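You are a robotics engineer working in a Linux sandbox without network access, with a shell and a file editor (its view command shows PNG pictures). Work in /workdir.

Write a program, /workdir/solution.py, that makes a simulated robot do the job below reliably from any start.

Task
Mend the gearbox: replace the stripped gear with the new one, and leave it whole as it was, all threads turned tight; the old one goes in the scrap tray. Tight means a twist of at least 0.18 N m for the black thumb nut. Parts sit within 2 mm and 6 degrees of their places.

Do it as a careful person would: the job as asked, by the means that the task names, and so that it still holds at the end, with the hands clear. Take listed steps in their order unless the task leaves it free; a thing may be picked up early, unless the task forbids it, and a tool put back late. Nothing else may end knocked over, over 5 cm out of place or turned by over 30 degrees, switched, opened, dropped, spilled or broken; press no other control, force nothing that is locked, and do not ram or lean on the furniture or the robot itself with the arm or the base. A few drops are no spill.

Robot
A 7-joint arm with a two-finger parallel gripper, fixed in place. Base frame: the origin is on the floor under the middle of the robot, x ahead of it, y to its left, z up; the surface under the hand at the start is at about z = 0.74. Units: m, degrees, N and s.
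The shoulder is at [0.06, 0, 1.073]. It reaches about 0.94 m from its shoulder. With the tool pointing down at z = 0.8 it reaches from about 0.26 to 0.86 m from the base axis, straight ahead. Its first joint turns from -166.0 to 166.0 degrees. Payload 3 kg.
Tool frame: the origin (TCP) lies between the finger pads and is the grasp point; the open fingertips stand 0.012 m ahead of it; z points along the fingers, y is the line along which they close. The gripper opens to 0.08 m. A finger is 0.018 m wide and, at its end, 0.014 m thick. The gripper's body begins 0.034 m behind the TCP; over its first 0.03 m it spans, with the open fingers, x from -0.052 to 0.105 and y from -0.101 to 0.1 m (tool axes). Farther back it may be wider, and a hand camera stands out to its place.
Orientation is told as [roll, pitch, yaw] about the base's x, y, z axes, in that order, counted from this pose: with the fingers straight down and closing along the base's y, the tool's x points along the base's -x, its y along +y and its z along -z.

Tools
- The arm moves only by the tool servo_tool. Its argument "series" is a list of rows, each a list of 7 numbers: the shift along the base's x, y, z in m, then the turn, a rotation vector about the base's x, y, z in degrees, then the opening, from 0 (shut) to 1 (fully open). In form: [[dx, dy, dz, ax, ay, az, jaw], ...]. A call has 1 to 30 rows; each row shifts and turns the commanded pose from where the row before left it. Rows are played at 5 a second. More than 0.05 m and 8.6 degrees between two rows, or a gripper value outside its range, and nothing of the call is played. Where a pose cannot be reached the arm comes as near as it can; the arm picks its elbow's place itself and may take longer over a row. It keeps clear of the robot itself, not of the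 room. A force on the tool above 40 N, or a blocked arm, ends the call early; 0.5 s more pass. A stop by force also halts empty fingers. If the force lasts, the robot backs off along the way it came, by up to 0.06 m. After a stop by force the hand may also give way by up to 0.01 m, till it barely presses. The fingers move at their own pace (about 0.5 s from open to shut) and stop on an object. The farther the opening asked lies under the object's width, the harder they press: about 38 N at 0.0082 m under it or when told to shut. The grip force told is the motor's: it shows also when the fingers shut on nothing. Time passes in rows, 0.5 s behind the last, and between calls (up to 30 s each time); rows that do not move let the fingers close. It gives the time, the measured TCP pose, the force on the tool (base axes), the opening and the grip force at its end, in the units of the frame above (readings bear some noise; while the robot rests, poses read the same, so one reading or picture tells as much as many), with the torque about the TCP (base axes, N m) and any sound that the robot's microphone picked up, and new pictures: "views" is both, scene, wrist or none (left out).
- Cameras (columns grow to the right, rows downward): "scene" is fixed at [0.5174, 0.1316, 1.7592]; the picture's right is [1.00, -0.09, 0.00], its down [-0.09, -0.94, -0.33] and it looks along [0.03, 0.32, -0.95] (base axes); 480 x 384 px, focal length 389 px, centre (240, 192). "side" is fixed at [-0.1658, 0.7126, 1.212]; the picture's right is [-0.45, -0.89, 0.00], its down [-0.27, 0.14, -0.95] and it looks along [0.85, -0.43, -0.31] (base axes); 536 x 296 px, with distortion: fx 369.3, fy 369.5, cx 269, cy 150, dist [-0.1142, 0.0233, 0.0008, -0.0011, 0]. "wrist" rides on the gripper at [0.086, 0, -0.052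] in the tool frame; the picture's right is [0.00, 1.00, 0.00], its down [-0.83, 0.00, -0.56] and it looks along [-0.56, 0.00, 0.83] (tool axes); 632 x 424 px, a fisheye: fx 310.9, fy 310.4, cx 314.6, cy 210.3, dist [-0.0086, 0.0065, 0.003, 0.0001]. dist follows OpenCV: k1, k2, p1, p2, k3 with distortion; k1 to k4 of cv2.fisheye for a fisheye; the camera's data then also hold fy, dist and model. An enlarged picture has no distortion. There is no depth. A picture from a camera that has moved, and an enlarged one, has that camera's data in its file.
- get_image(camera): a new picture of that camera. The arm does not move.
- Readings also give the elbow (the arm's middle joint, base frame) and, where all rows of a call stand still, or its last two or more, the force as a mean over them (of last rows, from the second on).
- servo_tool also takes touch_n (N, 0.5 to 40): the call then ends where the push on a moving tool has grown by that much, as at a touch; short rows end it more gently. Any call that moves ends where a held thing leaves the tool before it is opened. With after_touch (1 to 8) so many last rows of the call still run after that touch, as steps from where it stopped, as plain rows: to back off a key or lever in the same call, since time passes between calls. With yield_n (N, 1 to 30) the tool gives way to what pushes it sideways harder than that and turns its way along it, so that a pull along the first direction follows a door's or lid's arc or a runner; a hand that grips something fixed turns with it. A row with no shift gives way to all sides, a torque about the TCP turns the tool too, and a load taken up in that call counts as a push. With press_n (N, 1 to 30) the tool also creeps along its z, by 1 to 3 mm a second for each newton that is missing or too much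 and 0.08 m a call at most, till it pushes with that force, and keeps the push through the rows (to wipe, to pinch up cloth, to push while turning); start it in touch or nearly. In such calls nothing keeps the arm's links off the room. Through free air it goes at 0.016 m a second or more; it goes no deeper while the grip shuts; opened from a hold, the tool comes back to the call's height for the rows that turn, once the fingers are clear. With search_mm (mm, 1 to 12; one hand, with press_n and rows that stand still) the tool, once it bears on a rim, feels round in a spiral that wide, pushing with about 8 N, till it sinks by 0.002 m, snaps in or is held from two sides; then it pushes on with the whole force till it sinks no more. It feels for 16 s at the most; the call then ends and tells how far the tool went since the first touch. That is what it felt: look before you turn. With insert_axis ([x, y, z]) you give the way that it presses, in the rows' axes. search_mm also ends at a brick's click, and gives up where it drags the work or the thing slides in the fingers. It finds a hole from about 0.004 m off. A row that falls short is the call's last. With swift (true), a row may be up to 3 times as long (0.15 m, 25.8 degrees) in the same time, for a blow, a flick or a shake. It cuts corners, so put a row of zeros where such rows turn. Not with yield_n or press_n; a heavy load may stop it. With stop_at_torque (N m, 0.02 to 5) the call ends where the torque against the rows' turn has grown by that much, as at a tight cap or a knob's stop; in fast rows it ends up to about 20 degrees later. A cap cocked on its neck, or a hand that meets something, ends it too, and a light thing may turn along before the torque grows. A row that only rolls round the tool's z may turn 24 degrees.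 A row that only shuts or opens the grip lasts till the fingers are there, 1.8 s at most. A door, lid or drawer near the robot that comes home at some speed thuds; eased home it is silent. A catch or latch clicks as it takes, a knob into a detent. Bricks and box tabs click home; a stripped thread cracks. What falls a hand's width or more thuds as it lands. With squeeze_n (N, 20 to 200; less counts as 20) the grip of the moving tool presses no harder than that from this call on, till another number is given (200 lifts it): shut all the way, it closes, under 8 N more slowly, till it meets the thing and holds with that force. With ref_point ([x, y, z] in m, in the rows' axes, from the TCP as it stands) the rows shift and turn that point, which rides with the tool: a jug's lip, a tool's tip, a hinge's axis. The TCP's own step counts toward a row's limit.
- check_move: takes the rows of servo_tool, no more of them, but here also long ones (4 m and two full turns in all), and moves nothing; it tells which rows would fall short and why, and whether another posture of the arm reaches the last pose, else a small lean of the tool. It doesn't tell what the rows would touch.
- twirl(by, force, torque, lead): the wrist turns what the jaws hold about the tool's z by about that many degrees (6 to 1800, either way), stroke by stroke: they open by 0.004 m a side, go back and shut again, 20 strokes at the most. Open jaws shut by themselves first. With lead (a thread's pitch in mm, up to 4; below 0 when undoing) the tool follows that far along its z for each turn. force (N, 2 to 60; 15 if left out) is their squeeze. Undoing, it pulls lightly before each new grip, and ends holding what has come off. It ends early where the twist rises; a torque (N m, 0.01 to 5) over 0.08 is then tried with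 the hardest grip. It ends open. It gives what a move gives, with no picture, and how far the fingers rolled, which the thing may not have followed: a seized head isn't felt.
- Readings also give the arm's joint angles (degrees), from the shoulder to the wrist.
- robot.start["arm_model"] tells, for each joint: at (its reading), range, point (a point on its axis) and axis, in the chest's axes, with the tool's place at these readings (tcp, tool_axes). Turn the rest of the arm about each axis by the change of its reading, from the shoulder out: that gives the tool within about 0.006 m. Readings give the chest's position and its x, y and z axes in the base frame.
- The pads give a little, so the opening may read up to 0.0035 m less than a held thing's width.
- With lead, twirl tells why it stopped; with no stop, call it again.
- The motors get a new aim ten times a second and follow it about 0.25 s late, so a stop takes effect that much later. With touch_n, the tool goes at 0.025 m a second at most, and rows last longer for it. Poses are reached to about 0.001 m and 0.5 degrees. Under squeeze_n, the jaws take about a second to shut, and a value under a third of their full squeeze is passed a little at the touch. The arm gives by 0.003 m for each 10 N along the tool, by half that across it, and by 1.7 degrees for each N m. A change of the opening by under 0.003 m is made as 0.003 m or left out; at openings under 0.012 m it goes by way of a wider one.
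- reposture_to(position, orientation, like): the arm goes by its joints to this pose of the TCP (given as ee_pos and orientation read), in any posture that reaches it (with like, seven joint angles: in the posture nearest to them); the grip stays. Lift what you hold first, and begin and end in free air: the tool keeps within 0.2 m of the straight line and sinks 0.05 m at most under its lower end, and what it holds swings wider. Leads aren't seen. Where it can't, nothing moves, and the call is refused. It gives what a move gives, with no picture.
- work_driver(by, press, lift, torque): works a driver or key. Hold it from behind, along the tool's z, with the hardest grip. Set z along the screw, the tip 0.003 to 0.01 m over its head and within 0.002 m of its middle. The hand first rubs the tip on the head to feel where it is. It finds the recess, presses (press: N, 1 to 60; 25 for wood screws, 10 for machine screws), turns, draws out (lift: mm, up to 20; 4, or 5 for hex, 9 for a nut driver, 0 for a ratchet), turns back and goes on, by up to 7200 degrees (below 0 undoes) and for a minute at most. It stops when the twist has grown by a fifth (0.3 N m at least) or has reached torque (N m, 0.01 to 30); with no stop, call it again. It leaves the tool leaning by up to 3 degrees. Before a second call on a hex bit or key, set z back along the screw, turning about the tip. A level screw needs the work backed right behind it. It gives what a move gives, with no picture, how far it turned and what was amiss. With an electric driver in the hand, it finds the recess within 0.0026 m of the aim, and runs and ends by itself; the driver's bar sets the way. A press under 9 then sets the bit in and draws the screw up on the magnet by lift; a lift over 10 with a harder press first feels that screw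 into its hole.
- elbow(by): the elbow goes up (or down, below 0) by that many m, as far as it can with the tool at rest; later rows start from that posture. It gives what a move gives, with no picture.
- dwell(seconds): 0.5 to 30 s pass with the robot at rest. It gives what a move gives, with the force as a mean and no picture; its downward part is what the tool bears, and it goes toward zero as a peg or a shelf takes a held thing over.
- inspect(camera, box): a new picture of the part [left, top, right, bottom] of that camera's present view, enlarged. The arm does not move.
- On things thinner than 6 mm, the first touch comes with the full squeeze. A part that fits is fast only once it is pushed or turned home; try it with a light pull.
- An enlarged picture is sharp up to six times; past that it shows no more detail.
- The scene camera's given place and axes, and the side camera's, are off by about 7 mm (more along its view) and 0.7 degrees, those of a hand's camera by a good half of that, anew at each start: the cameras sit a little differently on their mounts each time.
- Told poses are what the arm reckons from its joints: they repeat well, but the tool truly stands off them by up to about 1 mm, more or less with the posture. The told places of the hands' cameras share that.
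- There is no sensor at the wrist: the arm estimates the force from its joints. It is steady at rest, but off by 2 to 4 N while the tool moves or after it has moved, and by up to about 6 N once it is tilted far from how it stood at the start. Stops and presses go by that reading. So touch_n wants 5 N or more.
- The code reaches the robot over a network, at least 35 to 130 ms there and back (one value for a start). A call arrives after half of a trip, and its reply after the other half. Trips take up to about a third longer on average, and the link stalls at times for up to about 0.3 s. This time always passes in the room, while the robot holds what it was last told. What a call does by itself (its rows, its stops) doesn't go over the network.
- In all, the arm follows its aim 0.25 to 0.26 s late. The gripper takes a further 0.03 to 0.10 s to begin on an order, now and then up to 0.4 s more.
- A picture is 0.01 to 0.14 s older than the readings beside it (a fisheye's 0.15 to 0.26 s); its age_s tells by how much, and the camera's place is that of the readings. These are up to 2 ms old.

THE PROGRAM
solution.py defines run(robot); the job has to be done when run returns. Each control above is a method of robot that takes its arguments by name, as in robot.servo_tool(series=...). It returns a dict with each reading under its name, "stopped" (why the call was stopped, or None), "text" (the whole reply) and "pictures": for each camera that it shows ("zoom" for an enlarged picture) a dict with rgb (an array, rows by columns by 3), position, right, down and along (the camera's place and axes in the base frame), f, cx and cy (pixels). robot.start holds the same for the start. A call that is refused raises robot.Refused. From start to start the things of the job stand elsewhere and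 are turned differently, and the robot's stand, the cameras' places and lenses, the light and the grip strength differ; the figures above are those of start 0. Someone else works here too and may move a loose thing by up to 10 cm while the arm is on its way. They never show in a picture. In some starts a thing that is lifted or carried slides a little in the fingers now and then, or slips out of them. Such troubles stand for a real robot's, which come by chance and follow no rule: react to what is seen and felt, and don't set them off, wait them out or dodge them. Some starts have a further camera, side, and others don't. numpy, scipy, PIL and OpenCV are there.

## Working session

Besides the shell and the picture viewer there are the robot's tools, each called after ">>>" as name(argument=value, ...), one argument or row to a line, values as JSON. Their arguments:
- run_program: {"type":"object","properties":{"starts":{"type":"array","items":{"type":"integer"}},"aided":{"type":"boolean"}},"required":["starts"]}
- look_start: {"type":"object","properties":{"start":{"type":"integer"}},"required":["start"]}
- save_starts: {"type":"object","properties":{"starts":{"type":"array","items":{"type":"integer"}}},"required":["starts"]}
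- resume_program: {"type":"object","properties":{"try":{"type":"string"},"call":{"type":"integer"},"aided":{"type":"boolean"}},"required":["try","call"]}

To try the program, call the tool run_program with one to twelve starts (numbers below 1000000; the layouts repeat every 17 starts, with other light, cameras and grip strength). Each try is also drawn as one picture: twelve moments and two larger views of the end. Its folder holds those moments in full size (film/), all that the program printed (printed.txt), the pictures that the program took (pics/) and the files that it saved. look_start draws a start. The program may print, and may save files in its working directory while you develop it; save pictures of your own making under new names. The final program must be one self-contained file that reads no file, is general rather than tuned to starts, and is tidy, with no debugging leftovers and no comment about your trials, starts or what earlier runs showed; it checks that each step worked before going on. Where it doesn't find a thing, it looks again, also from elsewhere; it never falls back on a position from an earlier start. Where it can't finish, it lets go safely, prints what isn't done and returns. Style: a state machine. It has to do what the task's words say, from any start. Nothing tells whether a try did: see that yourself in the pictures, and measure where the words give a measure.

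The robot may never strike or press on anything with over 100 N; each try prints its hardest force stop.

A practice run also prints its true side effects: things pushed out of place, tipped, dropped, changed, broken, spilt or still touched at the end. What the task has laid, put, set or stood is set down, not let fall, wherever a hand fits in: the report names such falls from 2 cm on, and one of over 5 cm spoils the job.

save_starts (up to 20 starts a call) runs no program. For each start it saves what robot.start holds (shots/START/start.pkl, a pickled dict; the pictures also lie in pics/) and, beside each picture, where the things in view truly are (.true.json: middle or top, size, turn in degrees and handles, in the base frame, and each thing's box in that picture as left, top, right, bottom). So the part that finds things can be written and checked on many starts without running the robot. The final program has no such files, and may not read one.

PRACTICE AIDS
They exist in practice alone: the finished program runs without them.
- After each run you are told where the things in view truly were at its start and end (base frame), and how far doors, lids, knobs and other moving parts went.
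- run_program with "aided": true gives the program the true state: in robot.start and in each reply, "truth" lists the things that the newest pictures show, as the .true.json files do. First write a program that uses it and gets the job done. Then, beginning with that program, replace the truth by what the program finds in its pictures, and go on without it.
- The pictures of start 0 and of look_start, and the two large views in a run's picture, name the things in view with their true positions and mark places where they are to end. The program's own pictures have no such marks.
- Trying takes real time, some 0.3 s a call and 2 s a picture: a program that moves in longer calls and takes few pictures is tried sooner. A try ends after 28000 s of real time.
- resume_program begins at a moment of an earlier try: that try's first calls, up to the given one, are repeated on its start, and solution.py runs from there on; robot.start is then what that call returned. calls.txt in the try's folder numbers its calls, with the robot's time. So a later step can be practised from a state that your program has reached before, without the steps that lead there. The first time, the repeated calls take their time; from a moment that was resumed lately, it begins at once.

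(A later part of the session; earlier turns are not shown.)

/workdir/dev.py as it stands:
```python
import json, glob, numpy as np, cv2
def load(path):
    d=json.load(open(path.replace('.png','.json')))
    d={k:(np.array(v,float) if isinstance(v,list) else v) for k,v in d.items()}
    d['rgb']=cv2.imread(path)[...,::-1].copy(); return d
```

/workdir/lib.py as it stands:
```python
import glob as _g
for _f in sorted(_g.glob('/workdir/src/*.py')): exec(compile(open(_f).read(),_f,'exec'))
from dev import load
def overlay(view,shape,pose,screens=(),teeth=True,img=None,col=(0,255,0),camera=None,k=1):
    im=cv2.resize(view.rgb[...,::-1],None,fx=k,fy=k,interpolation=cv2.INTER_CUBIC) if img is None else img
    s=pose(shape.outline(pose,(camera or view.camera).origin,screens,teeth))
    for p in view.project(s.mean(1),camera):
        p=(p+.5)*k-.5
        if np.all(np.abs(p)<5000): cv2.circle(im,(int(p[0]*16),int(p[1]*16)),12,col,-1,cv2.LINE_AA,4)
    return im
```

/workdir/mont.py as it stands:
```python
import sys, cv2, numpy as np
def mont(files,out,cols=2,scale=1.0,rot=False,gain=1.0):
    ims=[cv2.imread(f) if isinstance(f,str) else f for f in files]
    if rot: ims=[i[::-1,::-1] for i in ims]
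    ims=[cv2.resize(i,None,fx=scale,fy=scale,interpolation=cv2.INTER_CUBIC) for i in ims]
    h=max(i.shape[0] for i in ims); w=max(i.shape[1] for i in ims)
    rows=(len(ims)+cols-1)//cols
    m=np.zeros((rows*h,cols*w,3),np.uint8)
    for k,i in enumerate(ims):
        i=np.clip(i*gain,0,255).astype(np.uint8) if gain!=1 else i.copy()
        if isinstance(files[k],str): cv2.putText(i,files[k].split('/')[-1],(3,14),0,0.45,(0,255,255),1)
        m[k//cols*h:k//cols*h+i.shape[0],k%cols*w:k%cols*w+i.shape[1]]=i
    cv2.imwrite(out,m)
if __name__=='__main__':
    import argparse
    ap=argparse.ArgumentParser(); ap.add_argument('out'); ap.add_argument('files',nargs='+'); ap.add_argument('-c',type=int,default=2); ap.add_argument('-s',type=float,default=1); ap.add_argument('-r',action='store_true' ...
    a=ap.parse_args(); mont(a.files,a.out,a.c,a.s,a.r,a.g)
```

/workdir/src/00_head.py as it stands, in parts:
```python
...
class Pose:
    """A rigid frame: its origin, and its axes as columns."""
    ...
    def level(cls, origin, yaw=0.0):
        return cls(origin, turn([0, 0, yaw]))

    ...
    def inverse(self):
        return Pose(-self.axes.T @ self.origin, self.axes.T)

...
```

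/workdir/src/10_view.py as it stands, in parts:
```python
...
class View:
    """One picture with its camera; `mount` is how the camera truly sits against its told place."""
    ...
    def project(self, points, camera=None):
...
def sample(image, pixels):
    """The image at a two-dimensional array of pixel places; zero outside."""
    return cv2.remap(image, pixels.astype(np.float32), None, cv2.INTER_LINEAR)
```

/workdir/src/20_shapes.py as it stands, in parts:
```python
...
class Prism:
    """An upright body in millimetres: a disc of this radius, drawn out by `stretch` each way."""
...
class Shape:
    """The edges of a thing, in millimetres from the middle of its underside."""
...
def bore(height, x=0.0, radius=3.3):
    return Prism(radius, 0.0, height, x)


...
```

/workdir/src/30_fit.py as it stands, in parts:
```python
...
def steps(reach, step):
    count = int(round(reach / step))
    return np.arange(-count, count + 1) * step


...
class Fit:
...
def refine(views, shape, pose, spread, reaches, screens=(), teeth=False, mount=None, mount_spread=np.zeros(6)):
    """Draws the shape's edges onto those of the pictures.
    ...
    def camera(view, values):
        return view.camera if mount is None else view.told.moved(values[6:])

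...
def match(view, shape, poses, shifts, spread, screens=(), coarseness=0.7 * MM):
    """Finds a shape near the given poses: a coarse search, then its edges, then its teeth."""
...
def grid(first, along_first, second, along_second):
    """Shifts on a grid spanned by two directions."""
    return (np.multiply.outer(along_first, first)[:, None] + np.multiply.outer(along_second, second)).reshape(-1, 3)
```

View /workdir/tmp/m.png

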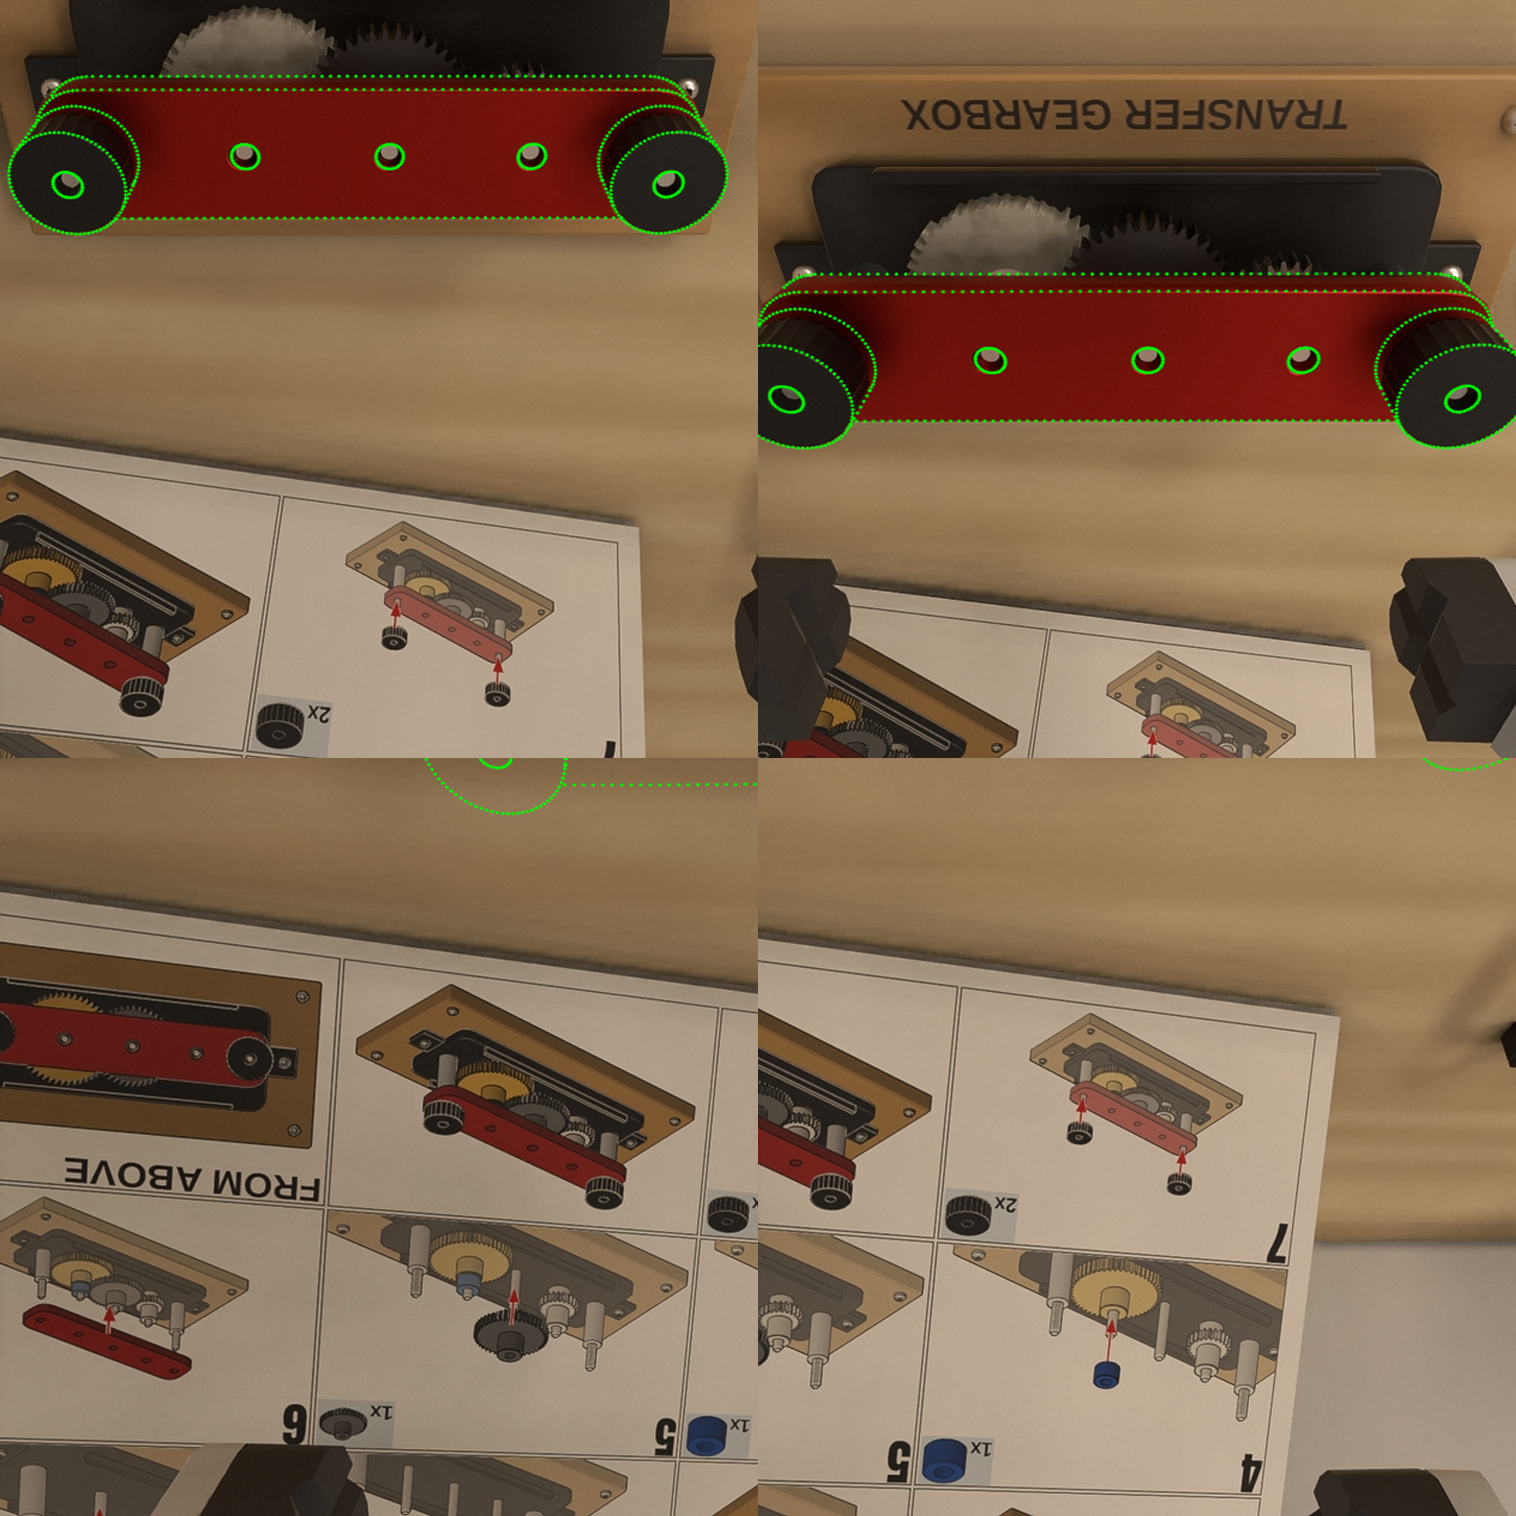

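```bash
cd /workdir && cat > tmp/t2.py <<'E'
import sys; sys.path.insert(0,'/workdir')
from lib import *
from mont import mont
P='runs/007_start8/pics/'
vs=[View(load(P+f+'_zoom.png')) for f in ('092','094','099')]
ims=[]
sh=grid(np.eye(3)[0],steps(.015,.0015),np.eye(3)[1],steps(.015,.0015))
for v in vs[:2]:
    r=match(v,PLATE,[Pose.level([0.64,-0.012,0.7945],-90)],sh,[.005,.005,.005,1,1,2],coarseness=1.5*MM)
    print(r.pose.origin.round(4),round(r.pose.yaw,2),round(r.pose.tilt,2),r.quality, 'cam-frame shift', v.camera.axes.T@(np.array([0.64,-0.0125,0.79])-r.pose.origin))
    m=np.r_[v.camera.axes.T@(np.array([0.64,-0.0125,0.79])-r.pose.origin),0,0,0]
    # rectify
    g=grid(np.eye(3)[1],steps(.022,.0001),np.eye(3)[0],steps(.084,.0001))+[0,0,.008]
    ims.append(sample(v.rgb[...,::-1].copy(),v.project(r.pose(g)).reshape(441,-1,2)))
r=refine(vs[:2],PLATE,Pose.level([0.64,-0.0125,0.79],-90),[.003,.003,0,0,0,1],np.array([2,1.5,1,.6,.4,.4,.4])*MM,mount=m,mount_spread=[.005]*3+[.5]*3)
print(r.pose.origin,r.pose.yaw,r.mount,r.quality); np.save('tmp/mount8.npy',r.mount)
v=View(load(P+'091_zoom.png'),r.mount)
ims.append(sample(v.rgb[...,::-1].copy(),v.project(r.pose(g)).reshape(441,-1,2)))
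for im in ims:
    for s in PLATE.edges.mean(1):
        if s[2]>7: cv2.circle(im,(int((s[0]+84)*160),int((s[1]+22)*160)),14,(0,255,0),-1,cv2.LINE_AA,4)
mont(ims,'tmp/m.png',1,1)
E
python3 tmp/t2.py
```

```text
[ 0.6324 -0.0149  0.7929] -89.84 0.24 0.78202457763854 cam-frame shift [0.00242313 0.00463122 0.00669749]
[ 0.6421 -0.0197  0.7932] -89.71 0.21 0.8413613167044484 cam-frame shift [0.0021723  0.00412948 0.00665425]
[ 0.63956618 -0.01240452  0.79      ] -89.74032648824841 [ 0.00337643  0.00398592  0.0065592  -0.11489144 -0.30435668 -0.19474889] 0.7990763390857445
```

View /workdir/tmp/m.png

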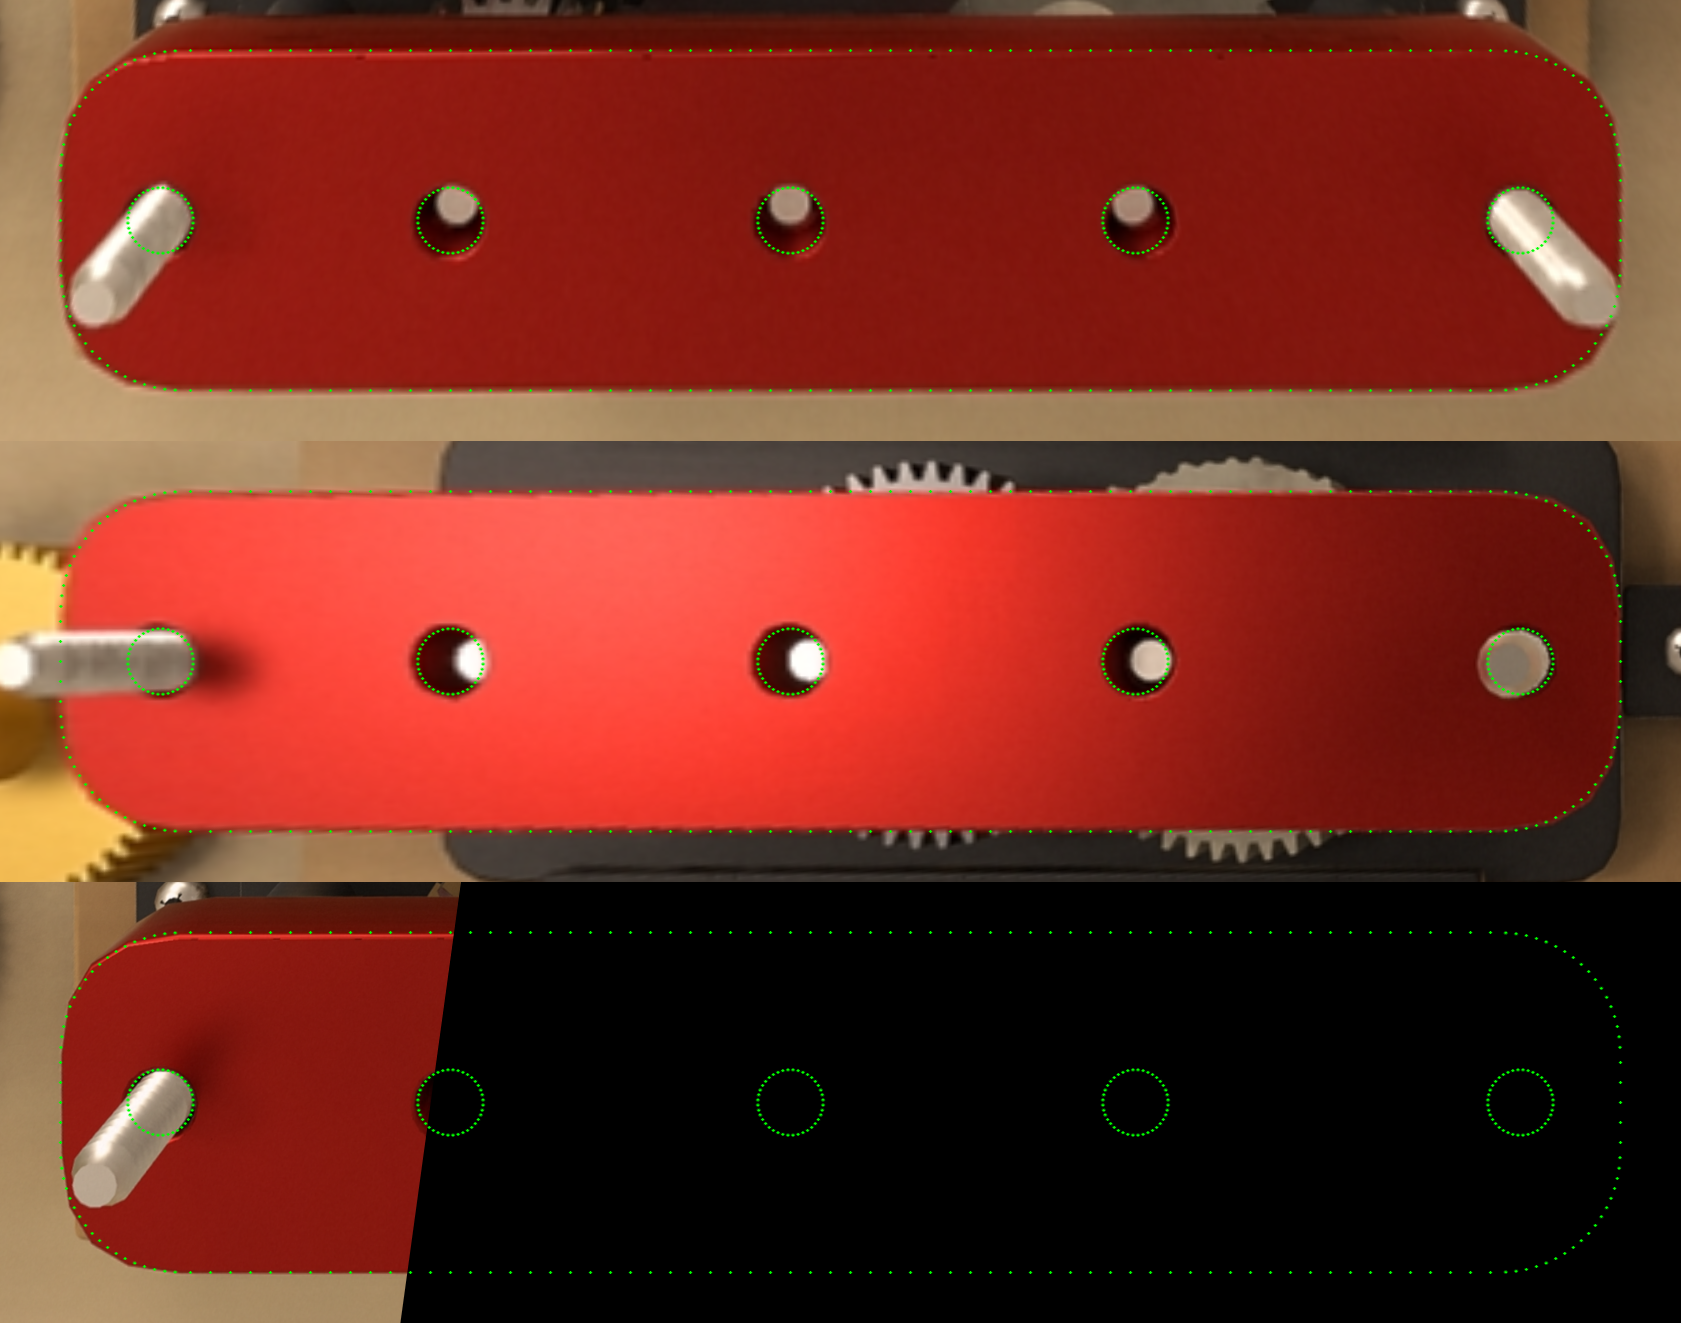

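```bash
cd /workdir && cat > tmp/t3.py <<'E'
import sys; sys.path.insert(0,'/workdir')
from lib import *
from mont import mont
P='runs/007_start8/pics/'
m=np.load('tmp/mount8.npy')
X,Y=np.eye(3)[:2]
sh=grid(X,steps(.012,.0007),Y,steps(.012,.0007))
ims=[];rects=[]
for f,S,p,zt in [(P+'168_zoom.png',GEAR,[.651,.14,.74],.008),(P+'128_zoom.png',DOUBLE,[.529,.019,.74],.017),(P+'143_zoom.png',SPACER,[.53,-.04,.74],.009),('runs/005_start8/pics/042_zoom.png',NUT,None,.014)]:
    v=View(load(f),m)
    if p is None:
        ray=v.camera.axes@np.array([(316-v.lens['cx'])/v.lens['f'],(316-v.lens['cy'])/v.lens['f'],1]); p=v.camera.origin+ray*(.747-v.camera.origin[2])/ray[2]; p[2]=.74
    t=S.teeth; S.teeth=0
    r=match(v,S,[Pose.level(p,0)],sh,[.005,.005,0,0,0,0]); S.teeth=t
    print(f,r.pose.origin.round(4),r.quality,v.camera.origin)
    ims.append(overlay(v,S,r.pose,teeth=False))
    g=grid(Y,steps(.0315,.0001),X,steps(.0315,.0001))+[0,0,zt]
    im=sample(v.rgb[...,::-1].copy(),v.project(r.pose(g)).reshape(631,-1,2))
    if t:
        a=np.arange(2048)*2*np.pi/2048
        rr=np.arange(17,27,.25)
        pts=np.stack([np.outer(rr,np.cos(a)),np.outer(rr,np.sin(a)),np.full((len(rr),2048),zt/MM)],-1)*MM
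        pol=sample(v.rgb.astype(np.float32),v.project(r.pose(pts)))
        F=np.abs(np.fft.rfft(pol,axis=1)).sum(-1)[:,20:70]
        print([(x,int(F[i].argmax()+20),int(F[i].max()/1000)) for i,x in enumerate(rr.tolist())])
        for R in (S.solids[-1].radius,S.solids[-1].radius+2.25): cv2.circle(im,(315,315),int(R*10),(0,255,0),1)
    rects.append(im)
mont(ims+rects[:2],'tmp/m.png',3,1)
E
python3 tmp/t3.py
```

```text
runs/007_start8/pics/168_zoom.png [0.6504 0.1406 0.74  ] 0.8541815314037918 [0.57061094 0.14435216 0.84805029]
[(17.0, 28, 0), (17.25, 30, 0), (17.5, 28, 0), (17.75, 24, 0), (18.0, 50, 0), (18.25, 57, 0), (18.5, 41, 0), (18.75, 25, 0), (19.0, 30, 0), (19.25, 32, 0), (19.5, 20, 0), (19.75, 20, 0), (20.0, 26, 0), (20.25, 20, 0), (20.5, 21, 0), (20.75, 21, 0), (21.0, 67, 0), (21.25, 21, 0), (21.5, 27, 0), (21.75, 22, 0), (22.0, 63, 0), (22.25, 47, 0), (22.5, 23, 0), (22.75, 47, 0), (23.0, 47, 0), (23.25, 47, 0), (23.5, 50, 1), (23.75, 50, 16), (24.0, 50, 38), (24.25, 50, 43), (24.5, 50, 42), (24.75, 50, 39), (25.0, 50, 35), (25.25, 50, 30), (25.5, 50, 26), (25.75, 50, 25), (26.0, 50, 20), (26.25, 50, 10), (26.5, 52, 9), (26.75, 52, 9)]
runs/007_start8/pics/128_zoom.png [0.5287 0.0197 0.74  ] 0.7013462068242159 [0.44890181 0.0229541  0.8688321 ]
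[(17.0, 62, 0), (17.25, 38, 0), (17.5, 49, 0), (17.75, 38, 0), (18.0, 32, 0), (18.25, 21, 0), (18.5, 21, 0), (18.75, 21, 0), (19.0, 43, 0), (19.25, 41, 4), (19.5, 41, 14), (19.75, 41, 16), (20.0, 40, 19), (20.25, 40, 23), (20.5, 40, 27), (20.75, 41, 29), (21.0, 41, 35), (21.25, 41, 38), (21.5, 41, 27), (21.75, 46, 20), (22.0, 47, 17), (22.25, 46, 15), (22.5, 46, 14), (22.75, 46, 13), (23.0, 46, 12), (23.25, 46, 11), (23.5, 47, 7), (23.75, 47, 5), (24.0, 53, 6), (24.25, 48, 7), (24.5, 54, 6), (24.75, 48, 6), (25.0, 48, 5), (25.25, 48, 4), (25.5, 47, 3), (25.75, 47, 3), (26.0, 47, 2), (26.25, 47, 1), (26.5, 23, 1), (26.75, 23, 2)]
runs/007_start8/pics/143_zoom.png [ 0.5283 -0.0393  0.74  ] 0.9706179366280558 [ 0.45048062 -0.03611002  0.85172355]
runs/005_start8/pics/042_zoom.png [0.5337 0.0723 0.74  ] 0.5462249927174306 [0.54971799 0.14639905 0.87002258]
```

View /workdir/tmp/m.png

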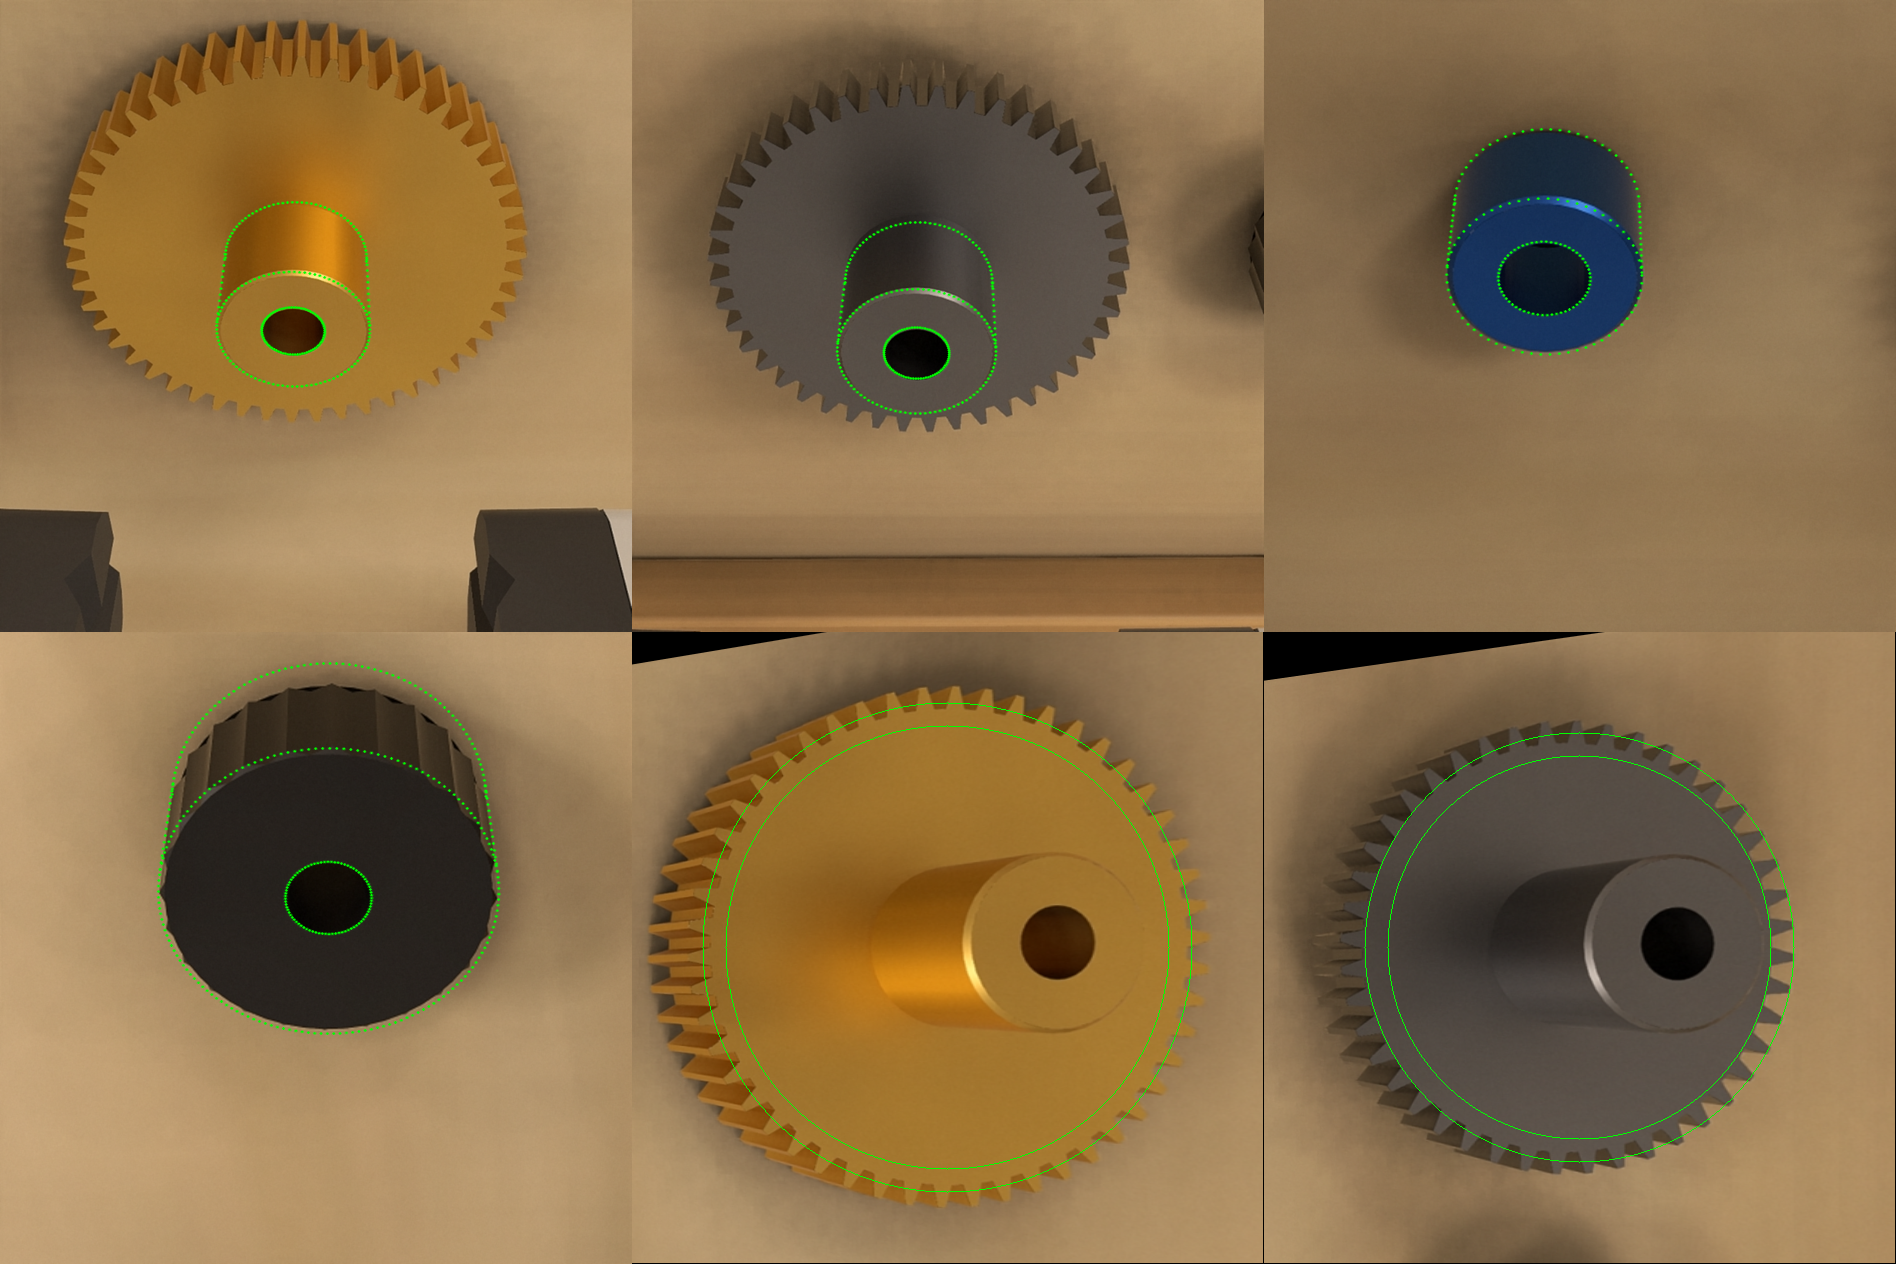

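```bash
cd /workdir && cat > tmp/t4.py <<'E'
import sys; sys.path.insert(0,'/workdir')
from lib import *
from mont import mont
P='runs/007_start8/pics/'
m=np.load('tmp/mount8.npy')
X,Y=np.eye(3)[:2]
sh=grid(X,steps(.004,.0007),Y,steps(.004,.0007))
v=View(load(P+'128_zoom.png'),m)
res=[]
for N in (42,43,44,45):
  for z in (15,15.5,16,16.5,17):
    S=Shape([Prism(8.0, z, 29.0)], [bore(29.0)], wheel=Prism(N/2-1.25, z-8, z), teeth=N)
    r=match(v,S,[Pose.level([.529,.019,.74],0)],sh,[.005,.005,0,0,0,0]); res.append((round(r.quality,3),N,z))
print(sorted(res)[-5:])
v=View(load('runs/005_start8/pics/042_zoom.png'),m)
res=[]
for R in (12.4,12.6,12.8,13):
  for z in (1,2,2.5,3,3.5,4):
    S=Shape([Prism(R, z, 14.0)], [bore(14.0)])
    r=match(v,S,[Pose.level([.5337,.0723,.74],0)],sh,[.005,.005,0,0,0,0]); res.append((round(r.quality,3),R,z))
print(sorted(res)[-5:])
E
python3 tmp/t4.py; python3 mont.py tmp/m.png runs/003_start8/pics/00[358]_zoom.png runs/005_start8/pics/035_zoom.png runs/009_start8/pics/25[57]_zoom.png runs/008_start8/pics/{169,181,187}_zoom.png -c 3 -s 0.8 -r -g 1.5
```

```text
[(0.707, 45, 15.5), (0.714, 45, 16), (0.773, 44, 16), (0.836, 44, 15.5), (0.858, 44, 15)]
[(0.936, 12.4, 2.5), (0.938, 12.4, 3), (0.943, 12.6, 3.5), (0.958, 12.6, 2.5), (0.959, 12.6, 3)]
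```

View /workdir/tmp/m.png

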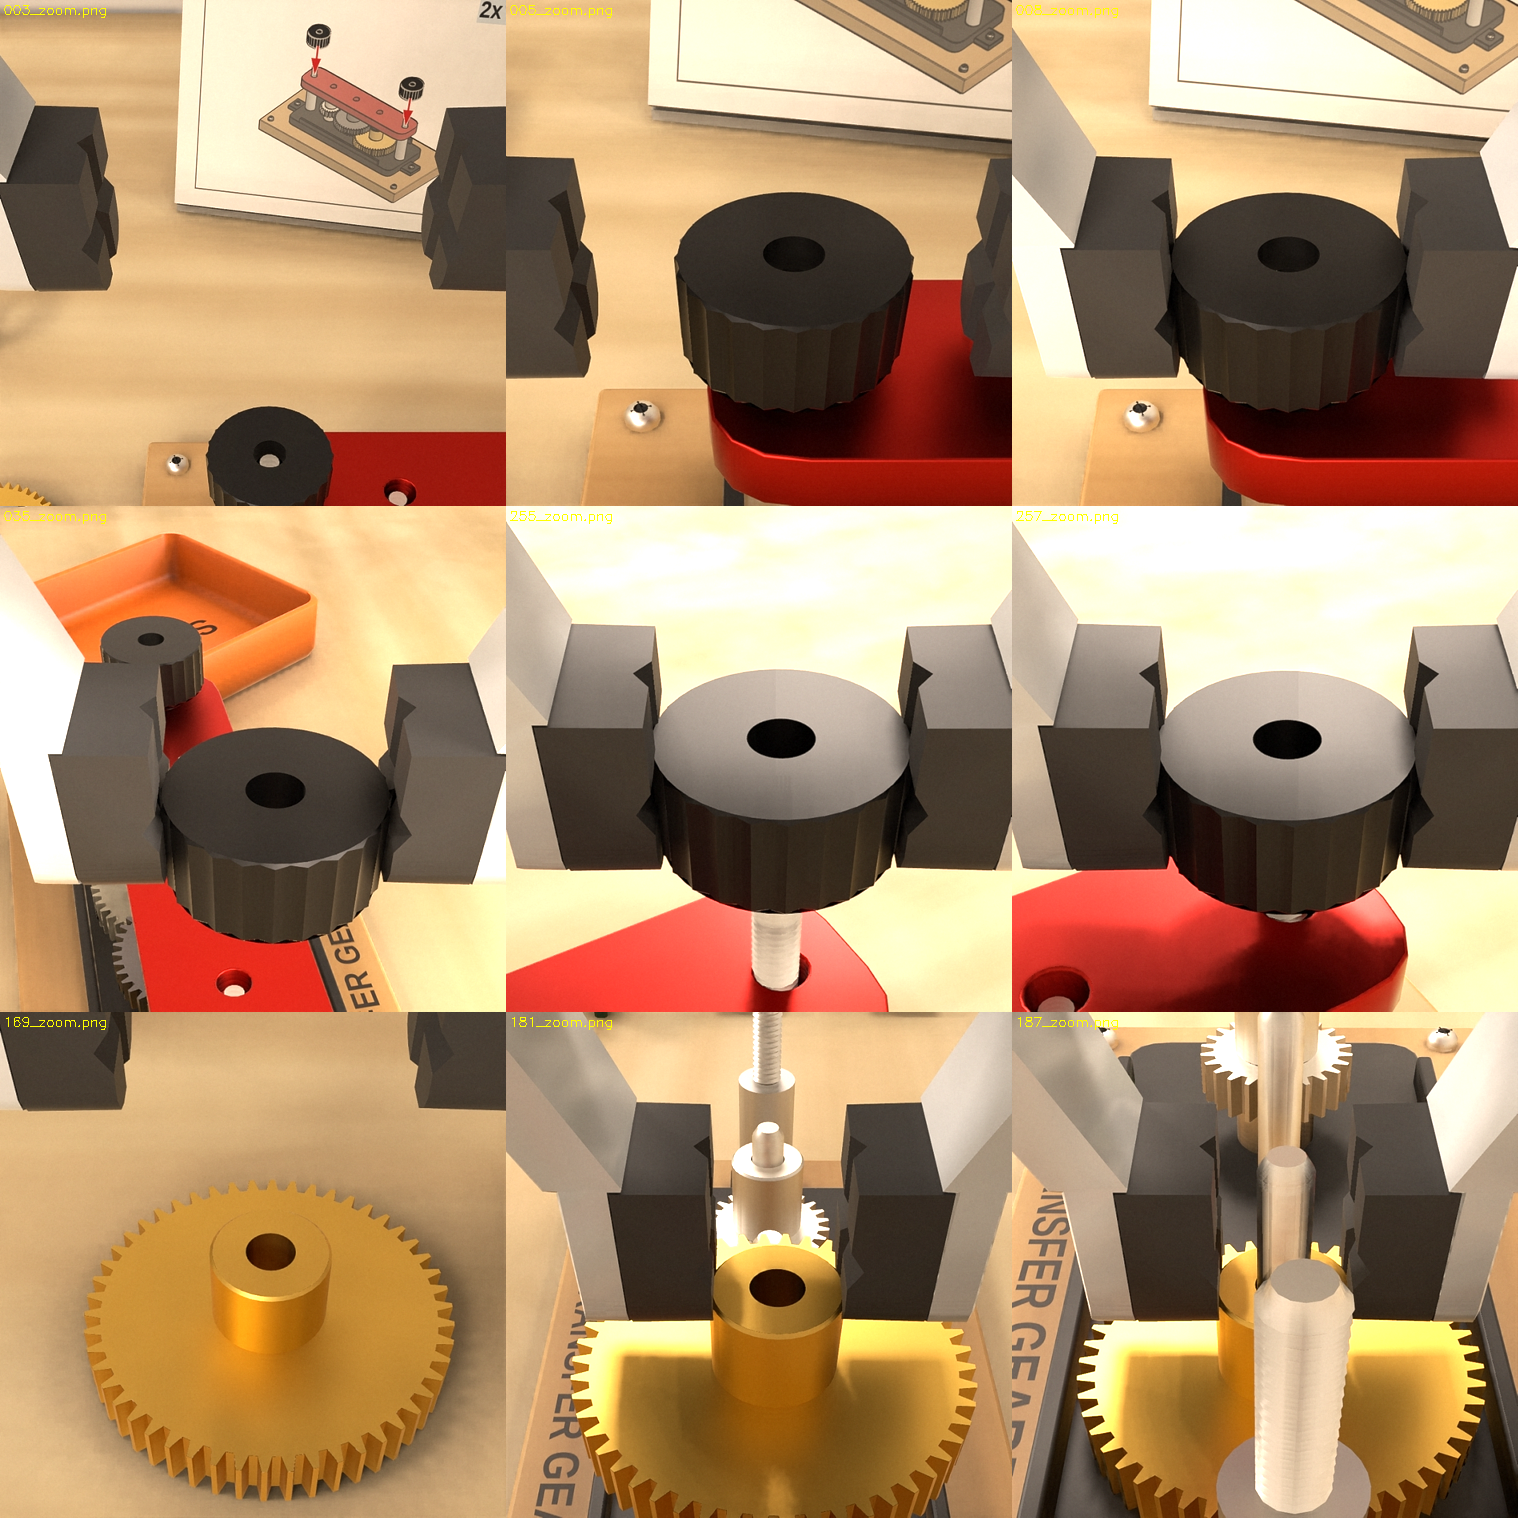

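```bash
cd /workdir && cat > tmp/t5.py <<'E'
import sys,pickle; sys.path.insert(0,'/workdir')
from lib import *
np.set_printoptions(suppress=True,linewidth=200)
for s in range(17):
    st=pickle.load(open(f'shots/{s}/start.pkl','rb'))
    T=Pose(st['ee_pos'],Rotation.from_euler('xyz',st['orientation'],degrees=True).as_matrix()@np.diag([-1.,1,-1]))
    v=View(st['pictures']['wrist']); c=T.inverse()@v.told
    sc=st['pictures']['scene']
    print(s,c.origin.round(4),c.axes[:,2].round(3),v.rgb.shape,v.lens['f'],v.lens['cx'],v.lens['cy'],v.lens['model'],'| scene',sc['rgb'].shape,sc['f'],sc.get('model'),st['chest position'],st['joint angles'], st['opening'])
print(st['arm_model']); print(st['pictures']['side'].keys(), st['pictures']['side'].get('model'))
E
python3 tmp/t5.py
```

```text
0 [ 0.0862  0.0006 -0.0516] [-0.562 -0.002  0.827] (424, 632, 3) 310.9 314.6 210.3 fisheye | scene (384, 480, 3) 389.4 None [0.0001, 0.0001, 1.073] [69.7, -32.4, 0.1, 148.2, 0.2, 64.3, 69.7] 0.08
1 [ 0.0861  0.0002 -0.0517] [-0.564  0.001  0.826] (424, 632, 3) 310.9 314.6 210.3 fisheye | scene (384, 480, 3) 424.7 None [-0.0, -0.0, 1.0729] [48.7, -16.4, 0.3, 138.4, 0.1, 58.1, 48.9] 0.0801
2 [ 0.0867 -0.0004 -0.0516] [-0.562  0.001  0.827] (424, 632, 3) 310.9 314.6 210.3 fisheye | scene (384, 480, 3) 527.5 None [-0.0001, -0.0, 1.0731] [45.4, -14.8, 0.4, 142.4, 0.1, 52.5, 45.8] 0.08
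3 [ 0.0867 -0.0004 -0.0516] [-0.563 -0.     0.826] (424, 632, 3) 310.9 314.6 210.3 fisheye | scene (384, 480, 3) 450.1 None [0.0002, -0.0001, 1.0732] [39.6, 55.3, 101.6, 124.1, -55.0, 79.6, -195.9] 0.08
4 [ 0.0865 -0.0004 -0.0516] [-0.563 -0.     0.827] (424, 632, 3) 310.9 314.6 210.3 fisheye | scene (384, 480, 3) 433.7 None [0.0001, -0.0001, 1.0729] [76.1, -16.2, 5.7, 134.5, 1.8, 61.6, 80.7] 0.0799
5 [ 0.0862  0.0001 -0.0517] [-0.562 -0.001  0.827] (424, 632, 3) 310.9 314.6 210.3 fisheye | scene (384, 480, 3) 501.1 None [0.0001, -0.0001, 1.073] [48.7, -16.3, -0.4, 140.2, -0.1, 56.1, 48.4] 0.08
6 [ 0.0862  0.0002 -0.0516] [-0.562  0.001  0.827] (424, 632, 3) 310.9 314.6 210.3 fisheye | scene (384, 480, 3) 502.2 None [-0.0, 0.0001, 1.0731] [81.2, 1.9, 1.1, 123.7, -0.1, 54.3, 82.4] 0.0801
7 [ 0.0867  0.0001 -0.0513] [-0.562  0.001  0.827] (424, 632, 3) 310.9 314.6 210.3 fisheye | scene (384, 480, 3) 484.2 None [-0.0, -0.0, 1.0729] [62.5, -30.6, 1.2, 152.3, 0.7, 58.3, 63.2] 0.0801
8 [ 0.0865  0.0006 -0.052 ] [-0.563 -0.001  0.827] (424, 632, 3) 310.9 314.6 210.3 fisheye | scene (384, 480, 3) 516.2 None [0.0001, -0.0, 1.0731] [24.6, -44.0, -10.0, 154.4, -7.3, 69.3, 19.9] 0.0799
9 [ 0.0863 -0.0005 -0.0518] [-0.564  0.001  0.826] (424, 632, 3) 310.9 314.6 210.3 fisheye | scene (384, 480, 3) 527.5 None [-0.0002, 0.0, 1.0732] [15.9, -43.7, -5.1, 151.5, -3.8, 72.0, 13.3] 0.0799
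10 [ 0.0864 -0.0002 -0.0518] [-0.562 -0.001  0.827] (424, 632, 3) 310.9 314.6 210.3 fisheye | scene (384, 480, 3) 467.7 None [-0.0001, 0.0, 1.073] [41.2, -14.6, 0.7, 143.4, 0.2, 51.3, 41.7] 0.0799
11 [ 0.0882 -0.0005 -0.0507] [-0.562  0.     0.827] (424, 632, 3) 310.9 314.6 210.3 fisheye | scene (384, 480, 3) 527.5 None [0.0001, -0.0, 1.073] [54.5, -39.4, 62.4, 137.7, 37.4, 68.2, 94.7] 0.08
12 [ 0.0859  0.0003 -0.0517] [-0.564 -0.002  0.826] (424, 632, 3) 310.9 314.6 210.3 fisheye | scene (384, 480, 3) 425.9 None [0.0001, -0.0, 1.0732] [59.6, -27.2, 36.2, 147.5, 18.9, 56.5, 82.0] 0.08
13 [ 0.0867 -0.0005 -0.0519] [-0.561  0.001  0.828] (424, 632, 3) 310.9 314.6 210.3 fisheye | scene (384, 480, 3) 527.5 None [-0.0001, 0.0, 1.0728] [19.5, -32.7, 0.4, 158.6, 0.2, 53.9, 19.6] 0.0799
14 [ 0.0867 -0.0002 -0.0515] [-0.562 -0.001  0.827] (424, 632, 3) 310.9 314.6 210.3 fisheye | scene (384, 480, 3) 527.5 None [0.0002, -0.0001, 1.0731] [63.3, -11.6, 45.8, 130.5, 9.8, 58.1, 103.3] 0.0801
15 [ 0.086   0.0001 -0.0516] [-0.563  0.001  0.826] (424, 632, 3) 310.9 314.6 210.3 fisheye | scene (384, 480, 3) 491.6 None [0.0002, -0.0001, 1.0733] [76.8, -10.1, 23.6, 132.0, 4.9, 57.3, 97.5] 0.08
16 [ 0.0866 -0.0005 -0.052 ] [-0.563 -0.     0.826] (424, 632, 3) 310.9 314.6 210.3 fisheye | scene (384, 480, 3) 470.4 None [-0.0002, -0.0001, 1.0731] [66.3, -30.0, 0.6, 144.5, 0.4, 65.4, 66.8] 0.08
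{'at': [66.31, -30.0, 0.6, 144.55, 0.36, 65.38, 66.77], 'range': [[-164.0, 164.0], [-99.0, 99.0], [-164.0, 164.0], [6.0, 174.0], [-164.0, 164.0], [-33.0, 179.0], [-209.0, 119.0]], 'point': [[0.06, 0.0, 0.0], [0.06, 0.0, 0.0], [-0.0035, -0.1447, 0.2737], [0.0244, -0.0789, 0.3149], [0.1758, 0.2735, 0.2304], [0.1758, 0.2735, 0.2304], [0.2106, 0.3545, 0.1235]], 'axis': [[0.0, 0.0, 1.0], [-0.9157, 0.4019, 0.0], [-0.2009, -0.4578, 0.866], [-0.9193, 0.3935, -0.0053], [0.3599, 0.8353, -0.4155], [-0.9183, 0.3959, 0.0004], [0.0001, 0.0012, -1.0]], 'slides': [False, False, False, False, False, False, False], 'tcp': [0.2106, 0.3546, 0.0235], 'tool_axes': [[-1.0, 0.0016, -0.0001], [0.0016, 1.0, 0.0012], [0.0001, 0.0012, -1.0]]}
dict_keys(['position', 'right', 'down', 'along', 'f', 'cx', 'cy', 'fy', 'dist', 'model', 'age_s', 'rgb']) radial
```

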